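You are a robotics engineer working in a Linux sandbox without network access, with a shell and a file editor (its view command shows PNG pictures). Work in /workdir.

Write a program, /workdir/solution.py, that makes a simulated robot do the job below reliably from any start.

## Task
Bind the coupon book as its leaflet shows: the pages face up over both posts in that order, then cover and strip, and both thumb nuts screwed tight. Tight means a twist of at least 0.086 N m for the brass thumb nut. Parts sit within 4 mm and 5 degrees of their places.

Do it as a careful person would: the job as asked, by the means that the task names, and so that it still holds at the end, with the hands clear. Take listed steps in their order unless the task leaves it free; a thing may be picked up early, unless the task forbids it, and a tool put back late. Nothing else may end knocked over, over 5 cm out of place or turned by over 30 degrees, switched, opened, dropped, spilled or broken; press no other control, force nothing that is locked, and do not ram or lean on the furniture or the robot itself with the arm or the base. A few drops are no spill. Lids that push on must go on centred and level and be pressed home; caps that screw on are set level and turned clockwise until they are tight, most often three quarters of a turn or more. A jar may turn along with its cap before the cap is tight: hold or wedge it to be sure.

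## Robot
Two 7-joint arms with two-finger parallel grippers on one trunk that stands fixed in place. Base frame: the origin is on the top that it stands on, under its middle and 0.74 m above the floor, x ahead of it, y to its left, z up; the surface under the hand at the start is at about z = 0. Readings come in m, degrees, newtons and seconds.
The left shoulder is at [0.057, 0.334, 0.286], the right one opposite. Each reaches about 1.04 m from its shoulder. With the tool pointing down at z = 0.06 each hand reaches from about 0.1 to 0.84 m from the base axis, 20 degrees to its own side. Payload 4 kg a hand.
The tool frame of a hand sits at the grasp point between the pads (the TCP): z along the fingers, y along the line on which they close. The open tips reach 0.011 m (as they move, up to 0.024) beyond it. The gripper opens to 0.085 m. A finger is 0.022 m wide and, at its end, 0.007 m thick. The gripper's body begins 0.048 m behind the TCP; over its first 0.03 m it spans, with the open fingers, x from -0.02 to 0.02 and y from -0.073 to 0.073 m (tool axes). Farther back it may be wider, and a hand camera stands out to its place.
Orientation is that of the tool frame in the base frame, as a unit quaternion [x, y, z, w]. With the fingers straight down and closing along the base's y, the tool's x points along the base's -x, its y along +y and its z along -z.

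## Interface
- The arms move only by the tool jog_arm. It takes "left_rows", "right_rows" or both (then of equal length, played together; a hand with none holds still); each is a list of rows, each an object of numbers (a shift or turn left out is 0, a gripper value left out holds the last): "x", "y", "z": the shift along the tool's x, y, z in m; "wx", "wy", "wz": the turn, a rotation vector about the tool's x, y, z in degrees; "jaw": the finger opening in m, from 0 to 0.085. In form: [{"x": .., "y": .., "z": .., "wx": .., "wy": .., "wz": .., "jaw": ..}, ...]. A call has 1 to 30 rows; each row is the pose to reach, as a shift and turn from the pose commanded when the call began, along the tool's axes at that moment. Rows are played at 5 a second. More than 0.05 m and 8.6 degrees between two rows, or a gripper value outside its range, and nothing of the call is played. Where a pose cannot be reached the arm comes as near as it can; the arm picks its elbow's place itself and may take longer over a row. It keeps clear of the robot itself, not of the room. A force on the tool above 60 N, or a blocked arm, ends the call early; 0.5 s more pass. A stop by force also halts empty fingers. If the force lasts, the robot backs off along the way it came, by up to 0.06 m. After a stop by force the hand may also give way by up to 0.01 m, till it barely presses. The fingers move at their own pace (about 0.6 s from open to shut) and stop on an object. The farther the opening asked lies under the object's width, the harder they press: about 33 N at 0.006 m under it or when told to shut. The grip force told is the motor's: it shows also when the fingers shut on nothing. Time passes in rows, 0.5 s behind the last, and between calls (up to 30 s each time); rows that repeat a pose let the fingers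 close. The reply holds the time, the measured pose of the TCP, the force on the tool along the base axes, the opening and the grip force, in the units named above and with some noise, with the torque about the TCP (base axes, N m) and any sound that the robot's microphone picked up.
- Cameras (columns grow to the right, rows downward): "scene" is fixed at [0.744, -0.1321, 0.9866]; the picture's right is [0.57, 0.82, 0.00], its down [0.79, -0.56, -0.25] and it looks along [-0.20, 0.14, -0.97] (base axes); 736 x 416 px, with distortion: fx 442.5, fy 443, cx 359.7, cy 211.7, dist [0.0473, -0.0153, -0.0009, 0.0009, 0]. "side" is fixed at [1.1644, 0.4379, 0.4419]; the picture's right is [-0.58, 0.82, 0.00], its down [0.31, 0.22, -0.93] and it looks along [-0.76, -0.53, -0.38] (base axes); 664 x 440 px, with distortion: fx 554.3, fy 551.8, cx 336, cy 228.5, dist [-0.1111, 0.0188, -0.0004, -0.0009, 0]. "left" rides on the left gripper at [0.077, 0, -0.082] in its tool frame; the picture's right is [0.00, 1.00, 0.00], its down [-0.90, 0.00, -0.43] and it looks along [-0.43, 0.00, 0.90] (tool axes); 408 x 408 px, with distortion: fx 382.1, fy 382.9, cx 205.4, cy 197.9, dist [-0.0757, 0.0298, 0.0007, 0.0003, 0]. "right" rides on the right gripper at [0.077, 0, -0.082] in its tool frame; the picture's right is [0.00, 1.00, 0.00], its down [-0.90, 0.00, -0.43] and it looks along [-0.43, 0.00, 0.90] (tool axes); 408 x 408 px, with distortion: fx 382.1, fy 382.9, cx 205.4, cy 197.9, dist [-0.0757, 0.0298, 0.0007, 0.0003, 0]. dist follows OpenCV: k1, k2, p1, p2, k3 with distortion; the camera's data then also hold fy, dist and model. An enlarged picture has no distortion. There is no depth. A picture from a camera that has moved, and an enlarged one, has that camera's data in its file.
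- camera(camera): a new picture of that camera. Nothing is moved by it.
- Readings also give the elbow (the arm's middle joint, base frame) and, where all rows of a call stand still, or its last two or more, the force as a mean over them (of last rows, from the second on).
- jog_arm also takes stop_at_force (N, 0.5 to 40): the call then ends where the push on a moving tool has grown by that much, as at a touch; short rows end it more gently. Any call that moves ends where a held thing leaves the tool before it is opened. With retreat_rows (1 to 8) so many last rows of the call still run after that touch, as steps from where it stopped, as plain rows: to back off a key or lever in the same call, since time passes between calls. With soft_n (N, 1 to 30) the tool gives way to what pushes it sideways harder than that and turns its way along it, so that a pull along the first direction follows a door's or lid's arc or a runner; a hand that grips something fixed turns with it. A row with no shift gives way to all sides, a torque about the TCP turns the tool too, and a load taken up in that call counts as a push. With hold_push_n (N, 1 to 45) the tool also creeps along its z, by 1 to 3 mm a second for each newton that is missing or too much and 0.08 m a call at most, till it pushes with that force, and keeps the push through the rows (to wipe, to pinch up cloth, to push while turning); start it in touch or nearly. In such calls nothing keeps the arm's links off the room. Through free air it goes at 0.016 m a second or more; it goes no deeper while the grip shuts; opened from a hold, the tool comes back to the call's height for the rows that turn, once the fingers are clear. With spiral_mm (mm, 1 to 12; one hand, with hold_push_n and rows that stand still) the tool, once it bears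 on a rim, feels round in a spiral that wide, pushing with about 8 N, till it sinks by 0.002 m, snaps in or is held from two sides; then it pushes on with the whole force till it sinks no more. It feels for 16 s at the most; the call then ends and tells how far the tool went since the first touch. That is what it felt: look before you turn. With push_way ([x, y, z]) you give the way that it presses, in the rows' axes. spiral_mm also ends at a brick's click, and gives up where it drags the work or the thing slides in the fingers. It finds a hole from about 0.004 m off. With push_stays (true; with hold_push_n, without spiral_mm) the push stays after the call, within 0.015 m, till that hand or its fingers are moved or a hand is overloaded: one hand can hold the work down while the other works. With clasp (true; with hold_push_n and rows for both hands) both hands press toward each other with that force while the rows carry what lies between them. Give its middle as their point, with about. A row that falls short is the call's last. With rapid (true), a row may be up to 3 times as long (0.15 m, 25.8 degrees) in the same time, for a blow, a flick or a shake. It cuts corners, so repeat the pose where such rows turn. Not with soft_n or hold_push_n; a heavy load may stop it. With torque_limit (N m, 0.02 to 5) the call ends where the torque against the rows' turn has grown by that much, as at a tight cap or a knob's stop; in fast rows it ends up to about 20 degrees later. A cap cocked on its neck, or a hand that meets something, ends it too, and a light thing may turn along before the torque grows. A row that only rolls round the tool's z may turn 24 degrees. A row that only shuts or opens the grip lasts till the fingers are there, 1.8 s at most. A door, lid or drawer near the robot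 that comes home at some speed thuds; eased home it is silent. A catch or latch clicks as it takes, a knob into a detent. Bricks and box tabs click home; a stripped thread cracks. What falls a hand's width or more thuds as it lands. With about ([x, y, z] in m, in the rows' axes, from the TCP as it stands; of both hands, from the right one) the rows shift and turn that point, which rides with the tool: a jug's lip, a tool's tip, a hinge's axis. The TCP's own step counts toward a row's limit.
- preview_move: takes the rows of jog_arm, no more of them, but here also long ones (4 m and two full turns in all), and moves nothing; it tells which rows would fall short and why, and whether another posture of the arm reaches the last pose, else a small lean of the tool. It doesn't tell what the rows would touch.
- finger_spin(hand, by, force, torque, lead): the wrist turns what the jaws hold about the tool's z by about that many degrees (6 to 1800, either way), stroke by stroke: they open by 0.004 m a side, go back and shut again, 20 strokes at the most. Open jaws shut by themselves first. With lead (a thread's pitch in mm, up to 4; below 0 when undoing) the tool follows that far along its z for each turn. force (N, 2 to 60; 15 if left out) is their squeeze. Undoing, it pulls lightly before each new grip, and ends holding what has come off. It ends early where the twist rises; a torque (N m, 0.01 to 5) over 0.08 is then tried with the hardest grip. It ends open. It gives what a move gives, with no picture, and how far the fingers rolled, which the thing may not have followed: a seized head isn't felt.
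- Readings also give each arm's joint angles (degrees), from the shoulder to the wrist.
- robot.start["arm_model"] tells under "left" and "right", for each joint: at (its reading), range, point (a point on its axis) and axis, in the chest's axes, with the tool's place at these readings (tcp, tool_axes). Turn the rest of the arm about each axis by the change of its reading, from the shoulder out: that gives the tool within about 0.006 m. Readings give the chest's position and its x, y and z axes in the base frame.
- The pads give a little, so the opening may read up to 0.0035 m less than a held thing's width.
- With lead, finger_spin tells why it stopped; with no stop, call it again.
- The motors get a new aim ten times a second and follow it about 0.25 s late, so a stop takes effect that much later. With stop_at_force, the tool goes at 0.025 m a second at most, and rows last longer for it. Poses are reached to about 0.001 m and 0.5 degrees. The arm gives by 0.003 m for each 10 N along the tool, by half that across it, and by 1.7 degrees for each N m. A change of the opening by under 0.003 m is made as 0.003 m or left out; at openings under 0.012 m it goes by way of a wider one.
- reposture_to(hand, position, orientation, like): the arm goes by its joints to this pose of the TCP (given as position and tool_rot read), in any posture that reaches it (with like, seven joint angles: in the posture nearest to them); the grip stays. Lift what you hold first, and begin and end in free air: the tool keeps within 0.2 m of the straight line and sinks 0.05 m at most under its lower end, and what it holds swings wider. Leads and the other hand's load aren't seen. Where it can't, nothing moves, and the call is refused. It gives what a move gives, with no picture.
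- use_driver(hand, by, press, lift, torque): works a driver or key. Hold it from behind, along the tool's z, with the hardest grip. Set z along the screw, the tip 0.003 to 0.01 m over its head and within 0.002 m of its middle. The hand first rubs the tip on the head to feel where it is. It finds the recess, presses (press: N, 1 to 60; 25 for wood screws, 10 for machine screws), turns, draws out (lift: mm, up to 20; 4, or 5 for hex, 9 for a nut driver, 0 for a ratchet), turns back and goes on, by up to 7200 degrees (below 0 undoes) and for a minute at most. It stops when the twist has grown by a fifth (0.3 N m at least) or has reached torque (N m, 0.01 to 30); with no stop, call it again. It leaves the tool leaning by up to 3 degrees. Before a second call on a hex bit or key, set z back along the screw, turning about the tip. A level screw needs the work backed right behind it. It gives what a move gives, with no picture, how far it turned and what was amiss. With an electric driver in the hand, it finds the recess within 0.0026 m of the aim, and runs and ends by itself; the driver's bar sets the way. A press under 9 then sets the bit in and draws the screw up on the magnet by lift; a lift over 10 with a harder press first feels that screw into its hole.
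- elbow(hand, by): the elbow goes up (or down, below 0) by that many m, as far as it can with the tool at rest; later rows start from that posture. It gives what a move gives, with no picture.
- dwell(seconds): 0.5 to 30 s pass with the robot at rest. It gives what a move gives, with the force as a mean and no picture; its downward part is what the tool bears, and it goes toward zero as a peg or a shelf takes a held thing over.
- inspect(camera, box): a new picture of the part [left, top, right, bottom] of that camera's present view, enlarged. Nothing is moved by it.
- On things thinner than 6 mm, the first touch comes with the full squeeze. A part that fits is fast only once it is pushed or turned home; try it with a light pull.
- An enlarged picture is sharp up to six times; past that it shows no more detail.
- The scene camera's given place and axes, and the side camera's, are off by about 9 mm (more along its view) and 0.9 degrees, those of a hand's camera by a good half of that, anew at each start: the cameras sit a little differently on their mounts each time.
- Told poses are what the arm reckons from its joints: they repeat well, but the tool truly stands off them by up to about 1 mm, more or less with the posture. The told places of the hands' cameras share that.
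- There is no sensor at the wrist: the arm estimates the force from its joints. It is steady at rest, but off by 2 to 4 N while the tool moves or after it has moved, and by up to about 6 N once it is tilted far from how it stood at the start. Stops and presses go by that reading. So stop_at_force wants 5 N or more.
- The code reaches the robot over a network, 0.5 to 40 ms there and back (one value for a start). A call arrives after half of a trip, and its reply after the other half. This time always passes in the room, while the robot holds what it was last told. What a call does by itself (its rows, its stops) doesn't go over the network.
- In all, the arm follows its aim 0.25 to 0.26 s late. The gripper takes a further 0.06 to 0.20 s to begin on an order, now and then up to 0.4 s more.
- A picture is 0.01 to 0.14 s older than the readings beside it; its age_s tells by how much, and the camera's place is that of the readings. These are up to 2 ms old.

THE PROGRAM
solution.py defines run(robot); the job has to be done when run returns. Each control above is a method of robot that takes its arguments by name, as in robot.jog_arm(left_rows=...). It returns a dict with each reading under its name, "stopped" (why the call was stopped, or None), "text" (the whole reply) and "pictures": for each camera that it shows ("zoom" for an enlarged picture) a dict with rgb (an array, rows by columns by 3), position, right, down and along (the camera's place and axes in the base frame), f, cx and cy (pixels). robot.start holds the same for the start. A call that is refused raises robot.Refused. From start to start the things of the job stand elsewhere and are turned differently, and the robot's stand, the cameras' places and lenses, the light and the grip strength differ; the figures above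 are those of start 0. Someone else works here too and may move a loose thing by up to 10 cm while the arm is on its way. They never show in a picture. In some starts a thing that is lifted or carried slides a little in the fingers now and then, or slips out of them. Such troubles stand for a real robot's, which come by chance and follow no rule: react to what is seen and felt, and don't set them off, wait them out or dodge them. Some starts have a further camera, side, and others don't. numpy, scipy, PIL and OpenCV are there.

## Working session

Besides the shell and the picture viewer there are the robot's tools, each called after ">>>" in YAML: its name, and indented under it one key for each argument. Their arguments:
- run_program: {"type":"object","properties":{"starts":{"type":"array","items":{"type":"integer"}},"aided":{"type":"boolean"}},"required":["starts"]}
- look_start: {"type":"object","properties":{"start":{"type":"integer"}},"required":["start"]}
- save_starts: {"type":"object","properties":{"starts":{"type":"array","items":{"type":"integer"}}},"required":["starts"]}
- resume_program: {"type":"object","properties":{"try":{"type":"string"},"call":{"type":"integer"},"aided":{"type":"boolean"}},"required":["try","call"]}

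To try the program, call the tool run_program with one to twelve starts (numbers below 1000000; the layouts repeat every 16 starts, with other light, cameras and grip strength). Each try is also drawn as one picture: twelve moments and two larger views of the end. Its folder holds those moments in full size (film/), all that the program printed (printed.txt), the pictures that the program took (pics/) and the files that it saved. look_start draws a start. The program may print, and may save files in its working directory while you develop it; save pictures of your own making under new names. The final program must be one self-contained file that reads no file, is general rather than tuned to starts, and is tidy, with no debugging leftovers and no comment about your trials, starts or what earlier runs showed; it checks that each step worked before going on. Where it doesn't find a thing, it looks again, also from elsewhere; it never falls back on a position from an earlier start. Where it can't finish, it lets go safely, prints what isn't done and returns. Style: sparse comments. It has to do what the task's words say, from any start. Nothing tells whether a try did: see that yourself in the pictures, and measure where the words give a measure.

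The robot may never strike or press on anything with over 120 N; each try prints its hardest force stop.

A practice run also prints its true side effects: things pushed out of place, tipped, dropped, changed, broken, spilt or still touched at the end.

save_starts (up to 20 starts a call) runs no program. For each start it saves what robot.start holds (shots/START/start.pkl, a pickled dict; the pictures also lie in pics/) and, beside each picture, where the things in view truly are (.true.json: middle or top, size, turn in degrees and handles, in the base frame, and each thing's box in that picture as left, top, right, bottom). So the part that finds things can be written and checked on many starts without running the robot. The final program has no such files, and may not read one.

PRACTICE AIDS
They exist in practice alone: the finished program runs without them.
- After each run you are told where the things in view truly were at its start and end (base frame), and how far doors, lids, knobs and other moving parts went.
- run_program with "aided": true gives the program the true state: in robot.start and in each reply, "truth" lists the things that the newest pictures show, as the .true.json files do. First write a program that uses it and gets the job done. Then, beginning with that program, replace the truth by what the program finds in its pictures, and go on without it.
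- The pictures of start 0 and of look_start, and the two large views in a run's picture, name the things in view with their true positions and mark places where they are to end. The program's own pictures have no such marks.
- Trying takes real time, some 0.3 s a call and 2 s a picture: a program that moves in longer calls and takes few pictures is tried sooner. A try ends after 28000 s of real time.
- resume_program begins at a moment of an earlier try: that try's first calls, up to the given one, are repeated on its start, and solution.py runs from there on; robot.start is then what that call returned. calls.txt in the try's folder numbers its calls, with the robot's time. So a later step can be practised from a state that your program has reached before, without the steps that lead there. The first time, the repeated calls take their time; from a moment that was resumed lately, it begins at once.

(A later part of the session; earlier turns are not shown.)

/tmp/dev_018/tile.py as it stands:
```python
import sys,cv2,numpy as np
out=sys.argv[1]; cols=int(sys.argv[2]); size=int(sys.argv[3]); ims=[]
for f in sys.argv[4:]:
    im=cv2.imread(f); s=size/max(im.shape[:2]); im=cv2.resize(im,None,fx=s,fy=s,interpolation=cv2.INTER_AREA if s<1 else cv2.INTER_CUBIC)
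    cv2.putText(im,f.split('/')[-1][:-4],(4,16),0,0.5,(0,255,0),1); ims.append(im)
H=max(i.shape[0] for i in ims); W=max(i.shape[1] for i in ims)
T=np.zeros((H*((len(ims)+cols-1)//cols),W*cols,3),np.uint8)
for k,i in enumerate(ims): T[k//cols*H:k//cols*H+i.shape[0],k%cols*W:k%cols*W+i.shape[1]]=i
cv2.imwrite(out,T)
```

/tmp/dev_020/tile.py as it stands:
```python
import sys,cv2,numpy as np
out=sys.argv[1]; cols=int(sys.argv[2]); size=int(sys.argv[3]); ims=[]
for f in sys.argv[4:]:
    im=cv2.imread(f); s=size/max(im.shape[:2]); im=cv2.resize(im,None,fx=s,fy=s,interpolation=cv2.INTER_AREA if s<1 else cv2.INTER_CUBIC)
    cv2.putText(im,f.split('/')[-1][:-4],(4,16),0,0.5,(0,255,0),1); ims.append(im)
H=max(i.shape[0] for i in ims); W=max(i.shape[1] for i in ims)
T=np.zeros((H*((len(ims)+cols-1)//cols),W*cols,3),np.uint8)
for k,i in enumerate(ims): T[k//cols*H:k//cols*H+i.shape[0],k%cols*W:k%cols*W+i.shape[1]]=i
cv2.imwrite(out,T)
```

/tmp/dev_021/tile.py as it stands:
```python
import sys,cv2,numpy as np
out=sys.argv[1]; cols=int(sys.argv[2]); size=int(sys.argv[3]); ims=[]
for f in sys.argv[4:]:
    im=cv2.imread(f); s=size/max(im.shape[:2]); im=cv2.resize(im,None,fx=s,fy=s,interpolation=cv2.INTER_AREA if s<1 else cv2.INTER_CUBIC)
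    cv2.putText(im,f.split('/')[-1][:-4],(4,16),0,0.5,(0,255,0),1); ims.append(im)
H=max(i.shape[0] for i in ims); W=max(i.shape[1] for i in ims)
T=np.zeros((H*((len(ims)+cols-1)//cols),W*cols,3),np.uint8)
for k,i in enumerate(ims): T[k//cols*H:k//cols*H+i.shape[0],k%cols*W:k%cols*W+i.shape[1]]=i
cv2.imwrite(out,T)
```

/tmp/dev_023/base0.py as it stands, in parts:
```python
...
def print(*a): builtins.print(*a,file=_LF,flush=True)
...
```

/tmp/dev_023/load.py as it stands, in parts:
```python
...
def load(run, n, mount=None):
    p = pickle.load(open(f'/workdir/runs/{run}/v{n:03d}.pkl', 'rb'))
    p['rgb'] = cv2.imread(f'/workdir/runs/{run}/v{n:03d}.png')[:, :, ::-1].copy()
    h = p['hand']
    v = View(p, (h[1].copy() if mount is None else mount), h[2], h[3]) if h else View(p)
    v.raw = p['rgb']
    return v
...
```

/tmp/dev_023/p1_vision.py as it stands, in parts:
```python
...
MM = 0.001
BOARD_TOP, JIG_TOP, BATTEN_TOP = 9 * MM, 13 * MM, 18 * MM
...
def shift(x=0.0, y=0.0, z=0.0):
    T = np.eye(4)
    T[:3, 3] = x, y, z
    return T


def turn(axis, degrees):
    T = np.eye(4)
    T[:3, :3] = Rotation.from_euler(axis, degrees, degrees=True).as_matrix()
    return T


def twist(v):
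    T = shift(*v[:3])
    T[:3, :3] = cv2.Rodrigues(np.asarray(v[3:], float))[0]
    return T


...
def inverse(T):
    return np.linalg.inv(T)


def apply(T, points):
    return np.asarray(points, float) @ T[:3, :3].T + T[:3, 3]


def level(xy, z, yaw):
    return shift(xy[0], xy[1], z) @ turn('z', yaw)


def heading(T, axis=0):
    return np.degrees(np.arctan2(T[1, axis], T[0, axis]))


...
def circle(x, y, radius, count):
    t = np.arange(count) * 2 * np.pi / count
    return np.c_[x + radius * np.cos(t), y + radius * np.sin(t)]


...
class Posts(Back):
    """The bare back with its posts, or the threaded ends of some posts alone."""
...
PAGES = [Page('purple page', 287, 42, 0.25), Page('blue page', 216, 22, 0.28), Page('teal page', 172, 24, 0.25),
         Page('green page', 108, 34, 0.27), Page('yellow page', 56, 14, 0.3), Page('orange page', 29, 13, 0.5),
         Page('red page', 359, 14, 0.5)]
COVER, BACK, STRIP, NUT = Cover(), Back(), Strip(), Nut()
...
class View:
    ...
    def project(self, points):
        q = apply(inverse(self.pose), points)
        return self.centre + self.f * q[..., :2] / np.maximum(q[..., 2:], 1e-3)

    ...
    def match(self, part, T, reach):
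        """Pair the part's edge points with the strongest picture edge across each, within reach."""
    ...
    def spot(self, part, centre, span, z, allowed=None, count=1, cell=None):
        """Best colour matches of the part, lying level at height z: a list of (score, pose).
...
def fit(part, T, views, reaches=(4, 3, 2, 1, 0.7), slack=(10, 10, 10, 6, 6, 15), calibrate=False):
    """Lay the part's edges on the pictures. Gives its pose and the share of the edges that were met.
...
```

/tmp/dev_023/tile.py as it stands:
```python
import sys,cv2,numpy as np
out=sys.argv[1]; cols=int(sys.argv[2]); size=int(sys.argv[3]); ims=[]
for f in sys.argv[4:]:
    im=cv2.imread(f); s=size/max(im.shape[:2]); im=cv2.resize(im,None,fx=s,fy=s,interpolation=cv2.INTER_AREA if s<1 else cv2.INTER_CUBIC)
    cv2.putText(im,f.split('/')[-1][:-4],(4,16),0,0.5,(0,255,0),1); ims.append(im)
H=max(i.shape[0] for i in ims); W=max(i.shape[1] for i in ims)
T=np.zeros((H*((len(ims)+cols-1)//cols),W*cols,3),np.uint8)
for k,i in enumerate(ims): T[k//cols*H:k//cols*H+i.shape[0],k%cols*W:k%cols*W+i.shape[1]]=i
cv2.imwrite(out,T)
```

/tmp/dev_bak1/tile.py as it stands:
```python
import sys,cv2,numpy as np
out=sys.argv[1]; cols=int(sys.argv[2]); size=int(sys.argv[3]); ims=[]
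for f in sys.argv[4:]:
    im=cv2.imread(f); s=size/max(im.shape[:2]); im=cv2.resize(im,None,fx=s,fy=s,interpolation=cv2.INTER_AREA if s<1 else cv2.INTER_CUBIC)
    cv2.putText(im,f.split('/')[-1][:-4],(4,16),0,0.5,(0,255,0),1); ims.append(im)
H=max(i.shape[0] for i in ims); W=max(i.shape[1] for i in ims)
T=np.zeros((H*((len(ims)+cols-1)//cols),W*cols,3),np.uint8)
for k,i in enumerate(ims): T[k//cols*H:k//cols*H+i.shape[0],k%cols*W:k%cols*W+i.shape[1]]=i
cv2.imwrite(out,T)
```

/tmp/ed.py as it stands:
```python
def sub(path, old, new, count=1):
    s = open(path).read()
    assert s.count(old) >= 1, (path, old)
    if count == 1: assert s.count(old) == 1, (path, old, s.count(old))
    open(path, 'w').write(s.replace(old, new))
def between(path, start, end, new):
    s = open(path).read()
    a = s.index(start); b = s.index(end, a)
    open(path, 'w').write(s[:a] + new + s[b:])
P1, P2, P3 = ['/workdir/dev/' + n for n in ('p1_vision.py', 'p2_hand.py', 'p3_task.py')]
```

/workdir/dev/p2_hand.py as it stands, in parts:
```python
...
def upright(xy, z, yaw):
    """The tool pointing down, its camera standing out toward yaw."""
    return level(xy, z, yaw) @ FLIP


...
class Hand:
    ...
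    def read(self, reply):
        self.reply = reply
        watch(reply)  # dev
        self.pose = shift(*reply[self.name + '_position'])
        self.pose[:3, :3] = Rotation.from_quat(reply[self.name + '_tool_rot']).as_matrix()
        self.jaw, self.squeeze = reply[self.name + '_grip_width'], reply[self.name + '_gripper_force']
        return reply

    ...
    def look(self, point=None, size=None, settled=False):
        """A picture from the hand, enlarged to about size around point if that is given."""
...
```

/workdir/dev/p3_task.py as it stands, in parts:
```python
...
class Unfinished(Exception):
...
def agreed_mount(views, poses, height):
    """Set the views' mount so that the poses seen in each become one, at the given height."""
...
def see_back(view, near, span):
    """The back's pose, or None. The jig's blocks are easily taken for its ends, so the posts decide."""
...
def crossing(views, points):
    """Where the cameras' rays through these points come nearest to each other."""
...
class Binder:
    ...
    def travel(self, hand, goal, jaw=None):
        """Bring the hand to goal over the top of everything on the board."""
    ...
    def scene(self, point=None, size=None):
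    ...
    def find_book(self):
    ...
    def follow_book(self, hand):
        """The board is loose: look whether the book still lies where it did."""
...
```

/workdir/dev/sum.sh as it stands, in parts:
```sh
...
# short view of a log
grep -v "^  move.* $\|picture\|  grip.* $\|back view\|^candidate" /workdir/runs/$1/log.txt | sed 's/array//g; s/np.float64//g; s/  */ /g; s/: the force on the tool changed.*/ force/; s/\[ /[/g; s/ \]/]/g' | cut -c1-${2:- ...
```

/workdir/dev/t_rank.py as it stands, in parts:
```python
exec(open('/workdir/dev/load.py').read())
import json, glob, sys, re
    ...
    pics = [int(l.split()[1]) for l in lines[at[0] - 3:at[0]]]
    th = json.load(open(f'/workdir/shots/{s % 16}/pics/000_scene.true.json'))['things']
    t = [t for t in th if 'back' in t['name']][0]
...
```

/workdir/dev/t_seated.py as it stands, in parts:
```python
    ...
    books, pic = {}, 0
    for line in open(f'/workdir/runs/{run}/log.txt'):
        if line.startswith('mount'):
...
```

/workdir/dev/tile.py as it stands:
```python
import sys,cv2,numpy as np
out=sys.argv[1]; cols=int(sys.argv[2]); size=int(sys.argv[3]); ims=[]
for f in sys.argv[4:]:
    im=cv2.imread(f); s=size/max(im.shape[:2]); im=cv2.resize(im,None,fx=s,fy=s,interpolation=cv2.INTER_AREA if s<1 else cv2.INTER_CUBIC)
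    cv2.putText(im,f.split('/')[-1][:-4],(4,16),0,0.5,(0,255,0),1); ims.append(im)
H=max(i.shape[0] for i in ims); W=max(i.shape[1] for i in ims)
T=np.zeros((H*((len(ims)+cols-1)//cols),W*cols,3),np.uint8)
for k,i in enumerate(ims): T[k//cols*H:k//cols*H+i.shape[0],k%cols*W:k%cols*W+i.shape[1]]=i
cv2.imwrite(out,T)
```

View /workdir/runs/026_start66/film.png

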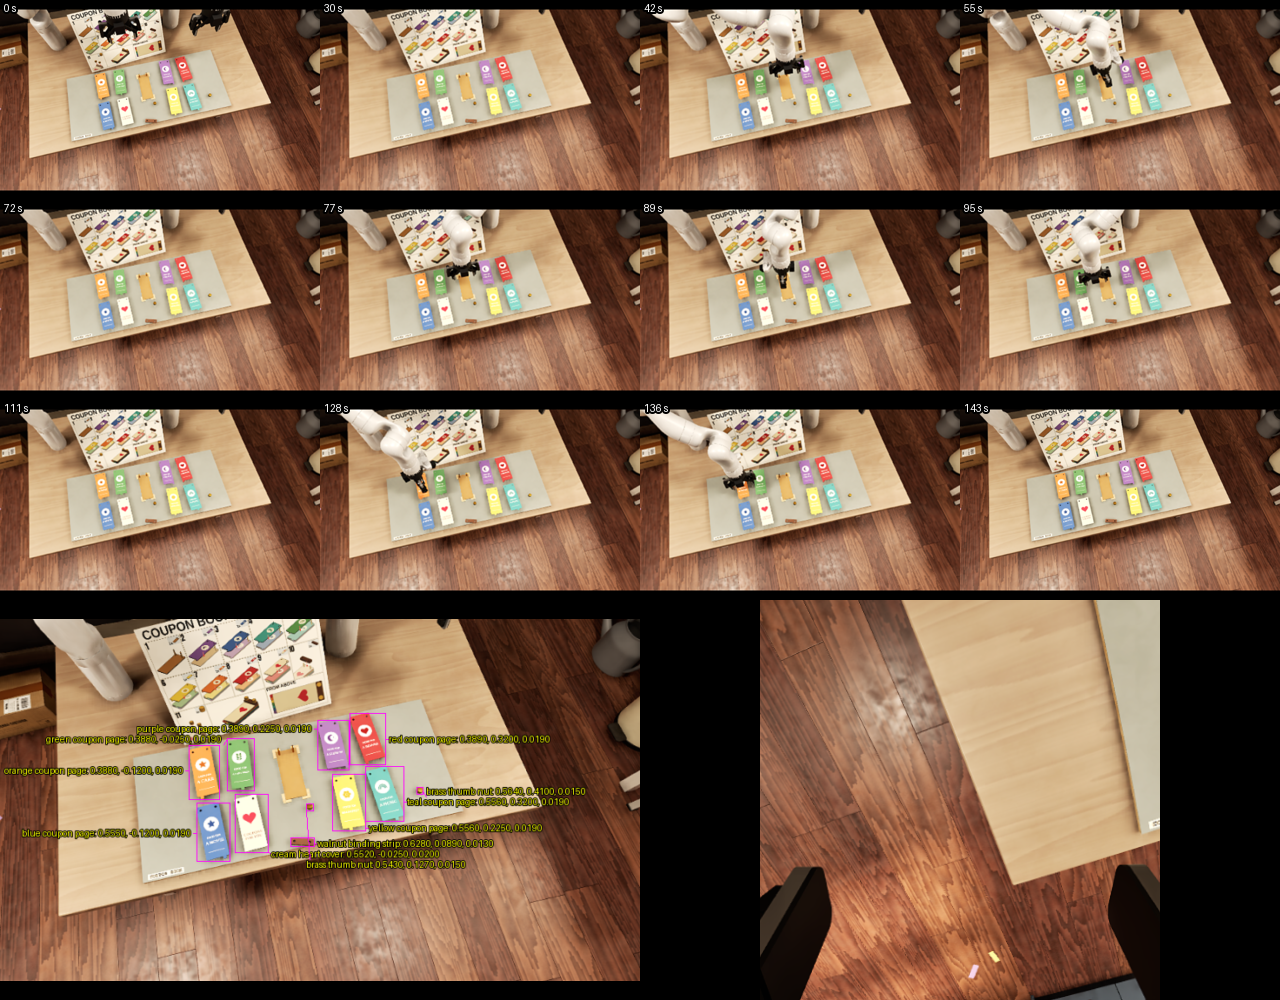

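```bash
cd /workdir; python3 dev/tile.py t.png 3 450 runs/026_start66/v00{7,8,9}.png runs/026_start66/v01{0,1}.png runs/026_start66/v006.png; for r in 64 7; do echo == $r; sed 's/array//g; s/np.float64//g; s/  */ /g; s/\[ /[/g' runs/026_start$r/log.txt | grep -B9 -A7 -m1 WATCH | cut -c1-200; done; grep -h "^spin" runs/026*/log.txt | sed 's/array//g; s/np.float64//g; s/  */ /g' | grep -v "^spin 720 0.12 720" | cut -c1-100
```

```text
== 64
 picture 111
still there [-0.55 -0.46 0.2 ] 0.805
 move left [378.54 29.47 35.47] miss [0.42 -0.02 0.12] [0.13 0.39 -0.45] F [-0.8, -1.2, 1.4] jaw 0.026 0.0 q [22. 45. -32. 107. -143. -39. -106.] 906.5 
 move left [378.54 29.47 35.96] miss [0.33 -0.07 -0.36] [0.13 0.39 -0.45] F [-0.7, -1.2, 1.4] jaw 0.026 0.0 q [22. 45. -32. 107. -143. -39. -106.] 907.2 
 grip 0.009 -> 0.014 16.3 [-0.7, -1.2, 1.3] 
 move left [378.54 29.47 50.96] miss [-0.01 -0.27 -0.06] [0.02 0.36 -0.34] F [-0.4, -1.0, -1.9] jaw 0.014 16.1 q [22. 43. -33. 107. -145. -41. -105.] 910.4 
lay 1.224 [248.68 -173.94 32.38] -164.792 -84.533
 move left [248.68 -173.94 85. ] miss [-1.1 -0.86 -0.6 ] [0.08 0.24 -0.03] F [1.2, -1.7, -0.7] jaw 0.014 16.3 q [49. 50. -37. 84. -146. -58. -110.] 914.8 
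 preview every row is in reach
WATCH 918.2 hardest press of base, trunk or arm so far: 62 N
 move left [248.68 -173.94 44.38] miss [-44.44 3.45 34.36] [-0.08 9.31 -1.06] F [0.4, -0.8, -0.5] jaw 0.014 16.2 q [20. 81. -71. 66. -160. -75. -83.] 918.2 stopped in row 11 (left hand): the arm was b
WATCH 920.3 hardest press of base, trunk or arm so far: 66 N
 move left [248.68 -173.94 85. ] miss [-21.32 3.69 16.54] [-0.95 -55.98 -0.94] F [-0.6, -0.6, -0.1] jaw 0.014 16.3 q [20. 82. -72. 64. -163. -77. -82.] 920.3 stopped in row 4 (left hand): the arm was 
lay 1.31 [555.33 -38.89 32.38] 45.208 97.986
 move left [555.33 -38.89 85. ] miss [-0.32 -0.76 -0.4 ] [0.11 0.04 -0.18] F [-1.9, -1.7, -1.1] jaw 0.014 16.7 q [11. 76. -82. 62. -106. -89. 63.] 926.6 
 preview every row is in reach
 move left [555.33 -38.89 44.38] miss [-1.15 -0.91 0.42] [-0.06 -0.03 0.34] F [-1.3, -0.6, -0.8] jaw 0.014 15.5 q [47. 80. -38. 56. -90. -103. 40.] 929.8 
== 7
still there [-0.63 -0.2 0.13] 0.728
 move right [427.88 -64.96 55.12] miss [-0.91 -0.5 -0.52] [-0.1 -0.06 0.16] F [0.9, -0.9, -0.8] jaw 0.026 0.0 q [2. 54. -57. 103. -124. -56. -23.] 747.8 
 move right [427.88 -64.96 55.6 ] miss [-0.81 -0.33 -0.7 ] [-0.26 -0.02 0.16] F [0.9, -0.9, -0.9] jaw 0.026 0.0 q [2. 54. -57. 103. -124. -56. -23.] 748.5 
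 grip 0.009 -> 0.015 21.5 [0.9, -0.9, -0.8] 
 move right [427.88 -64.96 70.6 ] miss [-0.74 -0.02 -0.7 ] [-0.26 -0.02 0.16] F [2.5, -0.9, -2.0] jaw 0.015 21.2 q [1. 53. -58. 102. -126. -58. -22.] 751.0 
lay 1.092 [498.86 64.45 32.38] -45.384 92.572
 move right [498.86 64.45 85. ] miss [0.07 -0.15 -0.9 ] [-0.19 -0.17 0.1 ] F [0.5, -2.3, -2.1] jaw 0.015 21.7 q [15. 68. -69. 70. -118. -79. 56.] 754.7 
 preview every row is in reach
 move right [498.86 64.45 44.38] miss [-0.7 0.35 0.85] [-0.23 -0.02 -0.04] F [1.8, -3.9, -2.4] jaw 0.015 21.5 q [54. 79. -34. 57. -98. -103. 37.] 757.8 
WATCH 761.9 hardest press of base, trunk or arm so far: 31 N
 move right [498.86 64.45 26.38] miss [-8.48 1.22 5.37] [-0.13 -0.18 -0.58] F [1.7, -3.2, -2.6] jaw 0.014 22.1 q [54. 80. -33. 56. -98. -103. 36.] 761.9 stopped in row 12 (right hand): the force on th
 move right [499.1 65.8 36.8] miss [0.27 -0.01 0.5 ] [0.25 0.17 0.45] F [1.9, -3.2, -3.0] jaw 0.014 21.9 q [54. 80. -33. 56. -98. -103. 37.] 762.6 
 grip 0.023 -> 0.023 0.0 [2.2, -3.1, -2.0] 
 move right [498.86 64.45 85. ] miss [0.36 -1.4 -2.51] [0.57 -0.12 0.36] F [1.9, -0.9, -0.5] jaw 0.023 0.0 q [17. 64. -60. 70. -126. -75. 60.] 767.7 
 move right [389.63 -352.6 366.87] miss [3.11 -1.05 0.97] [-0.47 -0.45 0.16] F [2.0, 0.0, -1.7] jaw 0.085 0.0 q [-42. 6. -42. 91. -176. -85. -4.] 774.9 
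 move right [360. -470. 380.] miss [3.37 -1.54 1.52] [-0.38 -0.17 -0.04] F [1.4, 0.0, -2.1] jaw 0.085 0.0 q [-67. 6. -48. 89. -175. -87. -0.] 776.2 
 move left [472.82 -23.06 200. ] miss [0.08 -0.54 -2.7 ] [0.19 0.45 -0.1 ] F [-1.9, -1.1, 0.6] jaw 0.085 0.1 q [17. 45. -46. 74. -148. -75. -108.] 780.8 
spin 720 0.12 2.0 the twist at the wrist rose to the torque asked for [423.6 98.2 65.2] 0.229 [18.4,
spin 60 0.15 17.0 the twist at the wrist rose to the torque asked for [424.4 98.5 67.5] 0.229 [18.3,
spin 720 0.12 2.0 the twist at the wrist rose to the torque asked for [398.1 70.5 65.7] 0.229 [20.3,
spin 60 0.15 22.0 the twist at the wrist rose to the torque asked for [397.2 71.3 65.2] 0.162 [17.2,
spin 60 0.12 2.0 the twist at the wrist rose to the torque asked for [424.1 97.8 65.3] 0.0 [12.7, 39
spin 720 0.12 2.0 the twist at the wrist rose to the torque asked for [380.2 119.6 65.8] 0.229 [17.4
spin 60 0.15 2.0 the twist at the wrist rose to the torque asked for [379.7 119.8 65.8] 0.256 [14.8,
spin 720 0.12 2.0 the twist at the wrist rose to the torque asked for [380.2 81.3 65.9] 0.162 [21.6,
spin 60 0.15 12.0 the twist at the wrist rose to the torque asked for [380. 81.3 65.4] 0.162 [18.5, 
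spin 60 0.12 2.0 the twist at the wrist rose to the torque asked for [379.7 120. 65.4] 0.229 [12.3, 
spin 720 0.12 12.0 the twist at the wrist rose to the torque asked for [423.1 98. 65.4] 0.472 [18.1,
spin 60 0.15 22.0 the twist at the wrist rose to the torque asked for [423.1 98.6 65.8] 0.162 [18.7,
spin 720 0.12 687.0 the twist at the wrist rose to the torque asked for [396.9 71.5 64. ] 0.573 [2.1
spin 60 0.15 2.0 the twist at the wrist rose to the torque asked for [397.7 71.6 65.7] 0.162 [21.8, 
spin 60 0.12 2.0 the twist at the wrist rose to the torque asked for [424.5 97.7 65.5] 0.162 [15.6, 
spin 720 0.12 680.0 the twist at the wrist rose to the torque asked for [396.2 -71.6 65.1] 0.324 [19
spin 60 0.15 60.0 None [395.8 -71.7 65.1] 0.256 [24.1, 54.5, -48.1, 87.5, -134.8, -58.9, -4.7] 1053.
spin 720 0.12 680.0 it turns too hard, or the strokes slip, at about 0.11 N m [421.5 -99. 65. ] 0.36
spin 720 0.12 2.0 the twist at the wrist rose to the torque asked for [422.5 -99.1 66.3] 0.229 [-9.7
spin 60 0.15 60.0 None [422.5 -98.9 64.6] 0.162 [-1.8, 49.8, -55.2, 107.4, -127.5, -52.4, 17.1] 1313
spin 60 0.12 11.0 the twist at the wrist rose to the torque asked for [396.2 -71.9 64.8] 0.162 [-1.2
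spin 720 0.12 687.0 the twist at the wrist rose to the torque asked for [423.5 98.5 65.3] 0.573 [25.
spin 60 0.15 31.0 the twist at the wrist rose to the torque asked for [422.4 98.9 65.4] 0.256 [18.3,
spin 720 0.12 2.0 the twist at the wrist rose to the torque asked for [396.3 72.3 66.4] 0.162 [15.0,
spin 60 0.15 22.0 the twist at the wrist rose to the torque asked for [396.9 71.9 65.1] 0.115 [15.0,
spin 60 0.12 2.0 the twist at the wrist rose to the torque asked for [423.1 98.9 65.5] 0.256 [18.3, 
```

View /workdir/t.png

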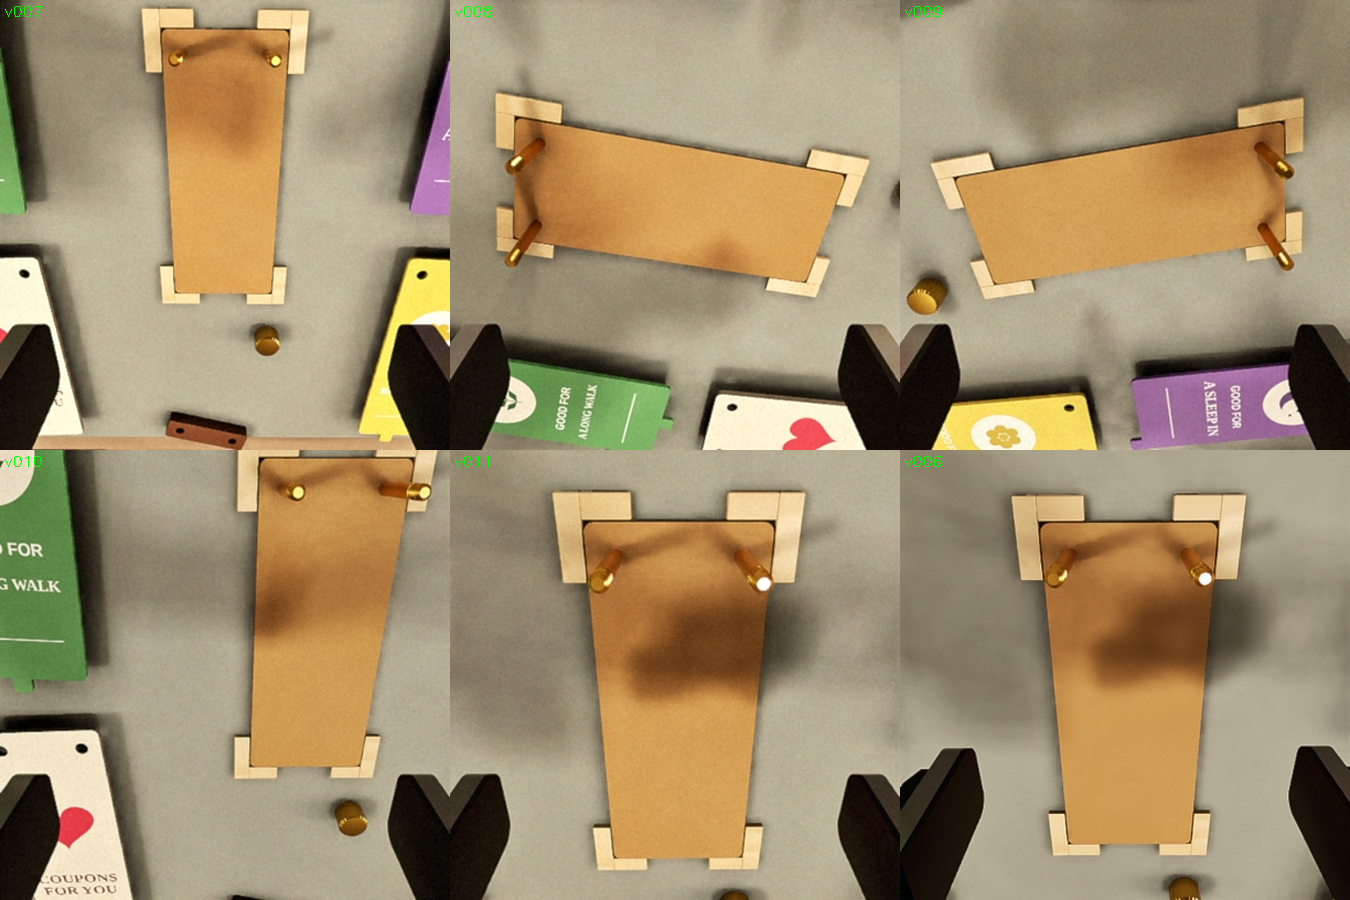

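```bash
cd /workdir; grep -h "^mount" runs/02[0-6]*/log.txt | sed 's/[][]/ /g' | awk '{print $3,$4,$5,$6,$7,$8,$NF}' | python3 -c "
import sys,numpy as np
a=np.loadtxt(sys.stdin); print(len(a)); print(a.std(0).round(2), abs(a).max(0), a[:,-1].min())"; grep -c "back view None" runs/02[0-6]*/log.txt | grep -v ":0"; cat > /tmp/e5.py <<'EOF'
exec(open('/tmp/ed.py').read())
between(P3, 'def see_back(view, near, span):', 'def crossing(', '''def see_back(view, near, span):
    """The back's pose, or None. The jig's blocks are easily taken for its ends, so the posts decide.

    A camera that is not yet calibrated sees it too near or too far, so other heights are tried as well.
    """
    best, most = None, 0.55
    for z in near[2, 3] + np.array([0, 9, -9, 18, -18, 27, -27]) * MM:
        for (_, guess), x in itertools.product(view.spot(BACK, near[:2, 3], span, z), (0, 4, -4, 8, -8, 12, -12)):
            guess = guess @ turn('z', 180 * (guess[:2, 0] @ near[:2, 0] < 0))
            T, _ = fit(BACK, guess @ shift(x * MM), [view], reaches=(5, 4, 3, 2, 1.5), slack=(5, 10, 10, 1, 1, 15))
            T, met = fit(Posts(), T, [view], reaches=(1.5, 1.5, 1, 0.7, 0.7), slack=(3, 3, 3, 2, 2, 2))
            if met > most:
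                best, most = T, met
            if most > 0.75:
                break
        if most > 0.66:
            break
    note('back view', None if best is None else best[:3, 3] * 1000, most)  # dev
    return best


''')
between(P3, '    def find_book(self):', '    def follow_book(self', '''    def find_book(self):
        for _ in range(2):
            view = self.scene()
            for _, T in view.spot(BACK, (0.45, 0), 0.45, BOARD_TOP + BACK.thick / 2, count=3, cell=4 * MM):
                pages = [view.spot(page, T[:2, 3], 0.35, BATTEN_TOP, cell=4 * MM) for page in PAGES[:3]]
                if sum(found[0][1][:2, 0] @ T[:2, 0] for found in pages if found) < 0:
                    T = T @ turn('z', 180)
                self.site = self.book = T
                left, right = self.hands
                if self.calibrate(right) and (self.calibrate(left) or self.calibrate(left)):
                    self.scene_error = T[:2, 3] - self.book[:2, 3]
                    view.told = shift(*-self.scene_error) @ view.told
                    self.scene_views = [view]
                    return
        raise Unfinished('the back with its posts was not found')

    def calibrate(self, hand):
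        """Look at the back from several sides: this gives the camera's true place, and the posts'."""
        height = BOARD_TOP + BACK.thick / 2
        book, views, poses = self.book, [], []
        hand.mount[:] = 0
        for x, y, z, roll in ((0, 0, 0.14, 0), (0, 0, 0.11, 80), (0, 0, 0.11, -80), (-0.01, 0.04, 0.11, 0),
                              (0.008, 0, 0.07, 0), (0, 0, 0.12, 45), (0, 0, 0.12, -45)):
            goal = upright(apply(book, [x, y, 0]), z, heading(book))
            roll = np.clip(hand.roll(goal) + roll, -130, 170) - hand.roll(goal)
            self.travel(hand, goal @ turn('z', hand.side * roll), jaw=0.085)
            view = hand.look()
            T = see_back(view, book, 0.07 if views else 0.12)
            if T is not None:
                views.append(view)
                poses.append(T)
                book = level(T[:2, 3], T[2, 3], heading(T)) if len(views) == 1 else book
            if len(views) == 5 or roll and not views:
                break
        if len(views) < 4:
            return False
        T = agreed_mount(views, poses, height)
        T, met = fit(Posts(), T, views, reaches=(1.5, 1, 0.7, 0.7, 0.5), slack=(5, 5, 0.05, 0.1, 0.1, 5), calibrate=True)
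        note('mount', hand.name, hand.mount[:3] * 1000, np.degrees(hand.mount[3:]), T[:3, 3] * 1000, heading(T), met)  # dev
        self.site = self.book = hand.book = level(T[:2, 3], height, heading(T))
        return met > 0.55

''')
EOF
python3 /tmp/e5.py; cat > dev/t_cal.py <<'EOF'
exec(open('/workdir/dev/load.py').read())
import json, glob, sys, time
def note(*a): pass
rng = np.random.default_rng(int(sys.argv[1]))
for run in sys.argv[2:]:
    s = int(run.split('start')[1])
    t = [t for t in json.load(open(f'/workdir/shots/{s % 16}/pics/000_scene.true.json'))['things'] if 'back' in t['name']][0]
    true = level(t['centre'], 0.0105, t['yaw'] + 90)
    mounts = [l for l in open(f'/workdir/runs/{run}/log.txt') if l.startswith('mount')]
    for k, first in enumerate((2, 7)):
        m = np.array(mounts[k].replace('[', ' ').replace(']', ' ').split()[2:8], float) * np.repeat([MM, np.pi / 180], 3) if k < len(mounts) else None
        want = np.r_[rng.normal(size=2) * 5 * MM, rng.choice([-1, 1]) * rng.uniform(14, 26) * MM, rng.normal(size=3) * 0.01]
        mount = np.zeros(6); book = true @ shift(*rng.normal(size=2) * 0.01); views, poses = [], []; t0 = time.time()
        for n in range(first, first + 5):
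            v = load(run, n, mount)
            if m is not None: v.told = v.told @ twist(m) @ inverse(twist(want))
            T = see_back(v, book, 0.07 if views else 0.12)
            if T is not None:
                views.append(v); poses.append(T)
                book = level(T[:2, 3], T[2, 3], heading(T)) if len(views) == 1 else book
        T = agreed_mount(views, poses, 0.0105)
        T, met = fit(Posts(), T, views, reaches=(1.5, 1, 0.7, 0.7, 0.5), slack=(5, 5, 0.05, 0.1, 0.1, 5), calibrate=True)
        print(run, len(views), round(met, 2), want[:3] * 1000, 'err', (mount - want)[:3] * 1000 if m is not None else mount[:3] * 1000, np.degrees(mount - want)[3:], (T - true)[:2, 3] * 1000, round(time.time() - t0), flush=True)
EOF
(timeout 500 python3 dev/t_cal.py 1 026_start66 026_start7 026_start64 026_start67 026_start69 026_start70 > /tmp/c1.txt 2>&1 &) ; timeout 500 python3 dev/t_cal.py 2 023_start49 023_start52 023_start55 023_start56 023_start59 023_start60 023_start63 > /tmp/c2.txt 2>&1; sleep 5; cat /tmp/c1.txt /tmp/c2.txt
```

```text
73
[2.85 3.39 6.74 0.33 0.3  0.32 0.06] [ 8.88   8.42  15.23   0.88   1.13   0.75   0.844] 0.585
runs/021_start38/log.txt:2
runs/021_start44/log.txt:1
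runs/022_start1/log.txt:1
runs/022_start12/log.txt:1
runs/022_start13/log.txt:1
runs/023_start74/log.txt:1
runs/024_start61/log.txt:1
runs/026_start64/log.txt:1
runs/026_start66/log.txt:7
runs/026_start70/log.txt:2
026_start66 5 0.77 [  1.73   4.11 -25.38] err [ 0.01 -0.02  0.04] [-0.   -0.    0.01] [-0.2  -0.19] 2
026_start66 5 0.79 [  1.47   0.14 -20.46] err [ 0.14 -3.97 14.48] [0.43 0.42 0.35] [-0.19 -0.76] 1
026_start7 5 0.7 [-1.46 -3.91 23.  ] err [-0.03  0.01 -0.03] [ 0.    0.01 -0.04] [-1.71 -1.86] 3
026_start7 5 0.58 [ -0.87  -2.11 -15.93] err [ 0.44 -0.01  0.08] [ 0.01 -0.11  0.08] [-1.54 -2.05] 10
026_start64 5 0.7 [ 3.23  3.32 19.51] err [-0.05  0.03 -0.03] [0.   0.01 0.  ] [-0.71  0.31] 2
026_start64 5 0.72 [-4.72 -0.49 20.13] err [-0.02 -0.05 -0.03] [-0.01  0.01 -0.05] [-0.46  0.12] 1
026_start67 5 0.69 [ -4.09   3.66 -14.98] err [0.   0.01 0.02] [ 0. -0.  0.] [ 0.98 -0.08] 1
026_start67 5 0.71 [  0.27   1.36 -22.64] err [-0.02  0.02  0.05] [0.01 0.01 0.01] [0.37 0.22] 2
026_start69 5 0.77 [ -8.24   1.27 -24.74] err [0.09 0.03 0.03] [ 0.01 -0.03  0.02] [-0.68  0.39] 2
023_start49 5 0.74 [  0.95  -2.61 -15.1 ] err [ 0.09 -0.02  0.02] [ 0.   -0.03  0.03] [-0.04 -0.52] 2
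023_start49 5 0.76 [-2.77  4.89 15.8 ] err [-0.1  -0.02 -0.03] [-0.    0.03 -0.04] [-0.05  0.61] 1
023_start52 5 0.79 [ -3.04   0.63 -18.15] err [ 0.03 -0.01  0.01] [ 0.   -0.01  0.  ] [-0.85 -0.35] 1
023_start52 5 0.81 [ 10.28  -8.19 -15.29] err [-0.01  0.03  0.  ] [ 0.    0.01 -0.  ] [-0.85 -0.25] 1
023_start55 5 0.75 [ 1.05  1.42 21.12] err [-0.02  0.   -0.01] [-0.    0.   -0.01] [-0.5  -0.48] 1
023_start55 5 0.82 [-5.4  -2.82 18.07] err [ 0.05 -0.   -0.01] [-0.   -0.02  0.02] [-0.53 -0.53] 1
023_start56 5 0.82 [ -7.09   0.77 -18.62] err [ 0.06 -0.02 -0.  ] [-0.   -0.02  0.01] [0.15 0.41] 1
023_start56 5 0.83 [ 3.24 -0.98 21.25] err [-0.04  0.03 -0.01] [ 0.    0.02 -0.01] [-0.19 -0.22] 1
023_start59 5 0.81 [-12.17   5.99  25.25] err [ 0.02 -0.01 -0.03] [-0.01 -0.01 -0.  ] [-0.06 -0.52] 2
023_start59 5 0.8 [-4.43  8.83 20.66] err [ 0.03 -0.04 -0.01] [-0.01 -0.01  0.01] [-0.05  0.78] 1
023_start60 5 0.74 [-3.8  -0.67 15.32] err [ 0.04 -0.02 -0.01] [-0.   -0.01  0.03] [ 0.87 -0.38] 1
023_start60 5 0.74 [ 0.77 -4.18 20.28] err [-0.02 -0.02 -0.01] [-0.    0.01  0.  ] [0.59 0.52] 2
023_start63 5 0.74 [-7.85 -1.31 25.54] err [ 0.06 -0.02 -0.02] [-0.01 -0.02  0.  ] [-0.33 -0.09] 2
023_start63 5 0.72 [-5.24  4.84 22.02] err [-0.18 -0.16 -0.04] [-0.05  0.06 -0.08] [ 0.04 -0.13] 1
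```

```bash
cd /workdir; tail -n +10 /tmp/c1.txt; python3 - <<'EOF'
import glob,re,numpy as np,collections
D=collections.defaultdict(list)
for log in sorted(glob.glob('/workdir/runs/02[3-6]*/log.txt')):
    run=log.split('/')[-2]; prev=None
    for l in open(log):
        w=l.replace('[',' ').replace(']',' ').replace('(',' ').replace(')',' ').replace(',',' ').split()
        if not w: continue
        try:
            if l.startswith('back view') and 'None' not in l: D['back'].append((float(w[-1]),run))
            elif l.startswith('around'): D['around '+w[1]].append((float(w[-3]),run))
            elif l.startswith('held'): i=w.index('was'); D['held '+('page' if w[2]=='page' else w[1])].append((float(w[i-4]),run))
            elif l.startswith('still'): D['still'].append((float(w[-1]),run))
            elif l.startswith('fit'): D['fit '+w[1]].append((float(w[-1]),run))
            elif l.startswith('mount'): D['mount'].append((float(w[-1]),run))
            if prev and prev.startswith('sheet') and not l.startswith('sheet'): D['sheet'].append((float(prev.split()[-1]),run))
        except Exception as e: print(l,e)
        prev=l
for k,v in D.items():
    v.sort(); print(k,len(v),'median',v[len(v)//2][0],[(round(a,2),b[2:3]+'_'+b[9:]) for a,b in v[:9]])
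EOF
```

```text
026_start69 5 0.65 [ -7.41  -0.55 -21.92] err [ 0.08 -0.02  0.02] [-0.01 -0.03  0.05] [-0.02  0.09] 6
026_start70 5 0.8 [  3.4  -3.2 -17.8] err [ 0.04 -0.01  0.  ] [-0.   -0.01  0.01] [-1.04  0.86] 1
026_start70 5 0.78 [  5.28 -11.25 -21.6 ] err [-0.4  -0.24  0.08] [-0.07  0.12  0.09] [0.14 0.55] 2
back 207 median 0.797 [(0.57, '4_7'), (0.57, '5_7'), (0.58, '6_7'), (0.59, '6_7'), (0.59, '6_7'), (0.6, '5_7'), (0.6, '3_62'), (0.6, '4_7'), (0.61, '5_7')]
mount 41 median 0.748 [(0.58, '6_7'), (0.61, '4_7'), (0.61, '5_7'), (0.65, '6_69'), (0.68, '5_7'), (0.69, '6_67'), (0.69, '5_61'), (0.7, '4_7'), (0.7, '6_7')]
sheet 376 median 0.866 [(0.4, '5_7'), (0.42, '6_69'), (0.49, '5_7'), (0.5, '6_70'), (0.51, '3_52'), (0.53, '3_56'), (0.54, '6_7'), (0.57, '6_67'), (0.76, '4_7')]
still 266 median 0.897 [(0.0, '4_61'), (0.0, '5_61'), (0.1, '6_69'), (0.55, '6_69'), (0.59, '3_52'), (0.67, '6_64'), (0.67, '6_64'), (0.68, '6_67'), (0.68, '3_63')]
held page 287 median 0.86 [(0.61, '3_49'), (0.7, '6_67'), (0.71, '4_7'), (0.73, '3_62'), (0.73, '3_62'), (0.74, '5_61'), (0.75, '3_62'), (0.75, '5_7'), (0.75, '6_7')]
around back 222 median 0.818 [(0.59, '6_69'), (0.62, '6_69'), (0.64, '5_7'), (0.65, '3_62'), (0.67, '3_60'), (0.68, '4_61'), (0.69, '4_77'), (0.7, '3_49'), (0.7, '6_64')]
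held cover 40 median 0.916 [(0.88, '3_55'), (0.88, '3_63'), (0.88, '6_7'), (0.89, '3_56'), (0.89, '3_55'), (0.89, '3_63'), (0.89, '6_7'), (0.89, '3_62'), (0.89, '6_64')]
fit strip 51 median 0.77 [(0.0, '4_7'), (0.0, '4_7'), (0.0, '4_7'), (0.0, '4_7'), (0.0, '4_7'), (0.3, '4_7'), (0.3, '4_7'), (0.33, '4_7'), (0.34, '3_61')]
held strip 40 median 0.894 [(0.7, '3_63'), (0.73, '3_60'), (0.75, '3_49'), (0.75, '6_70'), (0.76, '6_67'), (0.78, '3_74'), (0.8, '6_64'), (0.8, '6_69'), (0.81, '3_59')]
around strip 120 median 0.788 [(0.42, '6_67'), (0.52, '6_7'), (0.64, '3_55'), (0.64, '3_62'), (0.65, '3_60'), (0.65, '3_55'), (0.65, '6_69'), (0.66, '3_60'), (0.66, '6_69')]
fit nut 66 median 0.82 [(0.32, '3_74'), (0.35, '3_63'), (0.37, '6_64'), (0.67, '6_7'), (0.68, '6_69'), (0.69, '6_7'), (0.71, '6_69'), (0.75, '3_52'), (0.75, '5_7')]
held nut 40 median 0.974 [(0.86, '6_64'), (0.92, '3_74'), (0.93, '6_69'), (0.93, '5_7'), (0.93, '4_7'), (0.94, '3_60'), (0.94, '6_64'), (0.94, '6_7'), (0.94, '6_7')]
around nut 97 median 0.817 [(0.0, '6_67'), (0.01, '6_70'), (0.02, '6_7'), (0.03, '6_7'), (0.05, '6_67'), (0.06, '6_70'), (0.07, '6_69'), (0.07, '6_69'), (0.07, '6_7')]
```

```bash
cd /workdir; cat > dev/t_null.py <<'EOF'
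exec(open('/workdir/dev/load.py').read())
import json, re, glob, sys
st = pickle.load(open('/workdir/shots/0/start.pkl', 'rb'))
def jac(model, q):
    T = np.eye(4); P = []; A = []
    for at, p, a, angle in zip(model['at'], model['point'], model['axis'], q):
        P.append(apply(T, p)); A.append(T[:3, :3] @ a)
        T = T @ shift(*p) @ twist(np.r_[0, 0, 0, np.array(a) * np.radians(angle - at)]) @ shift(*-np.array(p))
    tcp = apply(T, model['tcp'])
    return np.array([np.r_[np.cross(a, tcp - p), a] for p, a in zip(P, A)]).T, np.array(P + [tcp]) + [0, 0, 0.2858], T
if __name__ == '__main__':
  for k, v in st['arm_model']['left'].items(): print(k, np.array(v).tolist())
  for name in ('left', 'right'):
    Q = []
    for log in glob.glob('/workdir/runs/02[0-6]*/log.txt'):
        for line in open(log):
            m = re.match(r'\s+move (\w+) \[([^\]]*)\].* q \[([^\]]*)\] (\S+)', line)
            if m and m.group(1) == name and float(m.group(2).split()[2]) < 60: Q.append(np.array(m.group(3).split(), float))
    Q = np.unique(np.array(Q), axis=0); Q = Q[Q[:, 5] < 0]
    N = np.array([np.linalg.svd(jac(st['arm_model'][name], q)[0])[2][-1] for q in Q]); N *= np.sign(N[:, 2:3])
    M = np.c_[N * Q, N][:, [0, 1, 2, 4, 5, 6, 7, 8, 9, 11, 12, 13]]
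    y = -M[:, 0]; x, *_ = np.linalg.lstsq(M[:, 1:], y, rcond=None)
    print(name, len(Q), x, np.std(M[:, 1:] @ x - y), np.std(y))
    rng = np.array(st['arm_model'][name]['range'], float); half = (rng[:, 1] - rng[:, 0]) / 2
    for p in (1, 3):
        g = (N * (Q / half) ** p / half).sum(1); print('  power', p, g.mean(), g.std(), np.std(abs(N * (Q / half) ** p / half).sum(1)))
EOF
python3 dev/t_null.py
```

```text
at [-38.0, 25.26, -61.0, 96.49, 23.16, 72.02, 152.0]
range [[-175.0, 175.0], [-126.0, 126.0], [-175.0, 175.0], [2.0, 145.0], [-175.0, 175.0], [-117.0, 117.0], [-175.0, 175.0]]
point [[0.06, 0.33, -0.1283], [0.0567, 0.3342, 0.0], [0.1235, 0.3945, 0.1903], [0.1922, 0.4443, 0.3829], [0.3653, 0.3457, 0.3212], [0.4542, 0.2983, 0.2886], [0.4544, 0.2982, 0.1211]]
axis [[0.0, 0.0, -1.0], [-0.6157, 0.788, 0.0], [0.3362, 0.2627, 0.9044], [0.3248, 0.8691, -0.3732], [0.8404, -0.4462, -0.3078], [0.4693, 0.8831, 0.0011], [0.0015, 0.0005, -1.0]]
slides [False, False, False, False, False, False, False]
tcp [0.4546, 0.2983, -0.0209]
tool_axes [[-1.0, -0.0003, -0.0015], [-0.0003, 1.0, 0.0005], [0.0015, 0.0005, -1.0]]
left 1053 [  0.09  -0.54   0.44  -0.1    0.42  41.15  83.43 -56.17  47.49  37.05  51.16] 3.9662439948280808 6.7861536298257805
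  power 1 -0.001327126635313529 0.0007406148975875327 0.0006047526457982163
  power 3 0.0008587902704961573 0.0006849442399580611 0.000589140987828336
right 815 [  0.94  -0.47   0.33   0.21   0.27   0.89  -9.34 -34.67  31.9   39.02  22.86] 2.5867640309088125 4.773515103704117
  power 1 -0.0015302538580392938 0.000819731324072377 0.0005852151451921741
  power 3 0.0006410380770697842 0.000603167443366446 0.0006007184870640118
```

```bash
cd /workdir; grep "back view\|^mount" runs/026_start7/log.txt runs/026_start69/log.txt | cut -c1-120; cat > /tmp/v.py <<'EOF'
exec(open('/workdir/dev/load.py').read())
ims=[]
for run in ('026_start7','026_start69'):
  for n in (7,8,11):
    v=load(run,n)
    T=see_back(v,level((0.453,-0.042 if run[-2]=='t' else 0.042),0.0105,-135 if run[-2]=='t' else 135),0.07)
    im=v.raw[:,:,::-1].copy()
    m=v.match(Posts(),T,0.0007)
    err=((v.project(apply(T,m[0]))-m[1])*m[2]).sum(1)
    for u,w,e in zip(v.project(apply(T,m[0])),m[3],err):
        cv2.circle(im,tuple(int(c) for c in u),1,(0,160,0) if w*np.exp(-(e/0.0004)**2)>0.6 else (255,0,0) if w<0.6 else (0,0,255),-1)
    ims.append(cv2.resize(im,(600,600)))
cv2.imwrite('/workdir/t.png',np.vstack([np.hstack(ims[:3]),np.hstack(ims[3:])]))
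EOF
python3 /tmp/v.py
```

```text
runs/026_start7/log.txt:back view [451.65 -39.83  -1.74] 0.595
runs/026_start7/log.txt:back view [447.55 -43.03   0.27] 0.797
runs/026_start7/log.txt:back view [454.99 -43.37   0.34] 0.687
runs/026_start7/log.txt:back view [451.5  -39.42  -0.35] 0.833
runs/026_start7/log.txt:back view [451.56 -39.82  -0.  ] 0.821
runs/026_start7/log.txt:mount right [ -3.3    0.85 -10.61] [-0.3   0.19 -0.39] [451.29 -43.85  10.5 ] -134.681 0.699
runs/026_start7/log.txt:back view [450.32 -41.41   3.45] 0.58
runs/026_start7/log.txt:back view [453.93 -42.34   4.57] 0.591
runs/026_start7/log.txt:back view [448.6  -42.94   3.86] 0.642
runs/026_start7/log.txt:back view [450.03 -41.93   4.14] 0.664
runs/026_start7/log.txt:back view [450.09 -41.44   4.55] 0.679
runs/026_start7/log.txt:mount left [-1.66  1.97 -6.12] [ 0.1  -0.35  0.74] [451.46 -44.13  10.5 ] -135.384 0.585
runs/026_start69/log.txt:back view [457.76  40.77  10.64] 0.718
runs/026_start69/log.txt:back view [454.84  46.95  11.45] 0.793
runs/026_start69/log.txt:back view [454.76  37.58  11.05] 0.845
runs/026_start69/log.txt:back view [457.18  40.88  11.31] 0.816
runs/026_start69/log.txt:back view [457.26  40.82  11.45] 0.825
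runs/026_start69/log.txt:mount right [-1.78 -4.03 -1.24] [ 0.19 -0.17  0.29] [452.31  42.39  10.5 ] 135.042 0.764
runs/026_start69/log.txt:back view [454.55  35.65  13.1 ] 0.653
runs/026_start69/log.txt:back view [446.57  39.44  12.48] 0.644
runs/026_start69/log.txt:back view [459.34  42.79  13.02] 0.668
runs/026_start69/log.txt:back view [454.56  35.85  12.81] 0.678
runs/026_start69/log.txt:back view [454.78  36.16  13.52] 0.761
runs/026_start69/log.txt:mount left [ 2.38 -6.    0.  ] [0.06 0.25 0.38] [452.96  42.11  10.5 ] 134.981 0.649
back view [450.37 -41.49   2.57] 0.592
back view [453.93 -42.35   4.56] 0.592
back view [450.09 -41.44   4.54] 0.679
back view [454.56  35.65  13.12] 0.657
back view [446.6   39.45  12.56] 0.646
back view [454.78  36.17  13.52] 0.762
```

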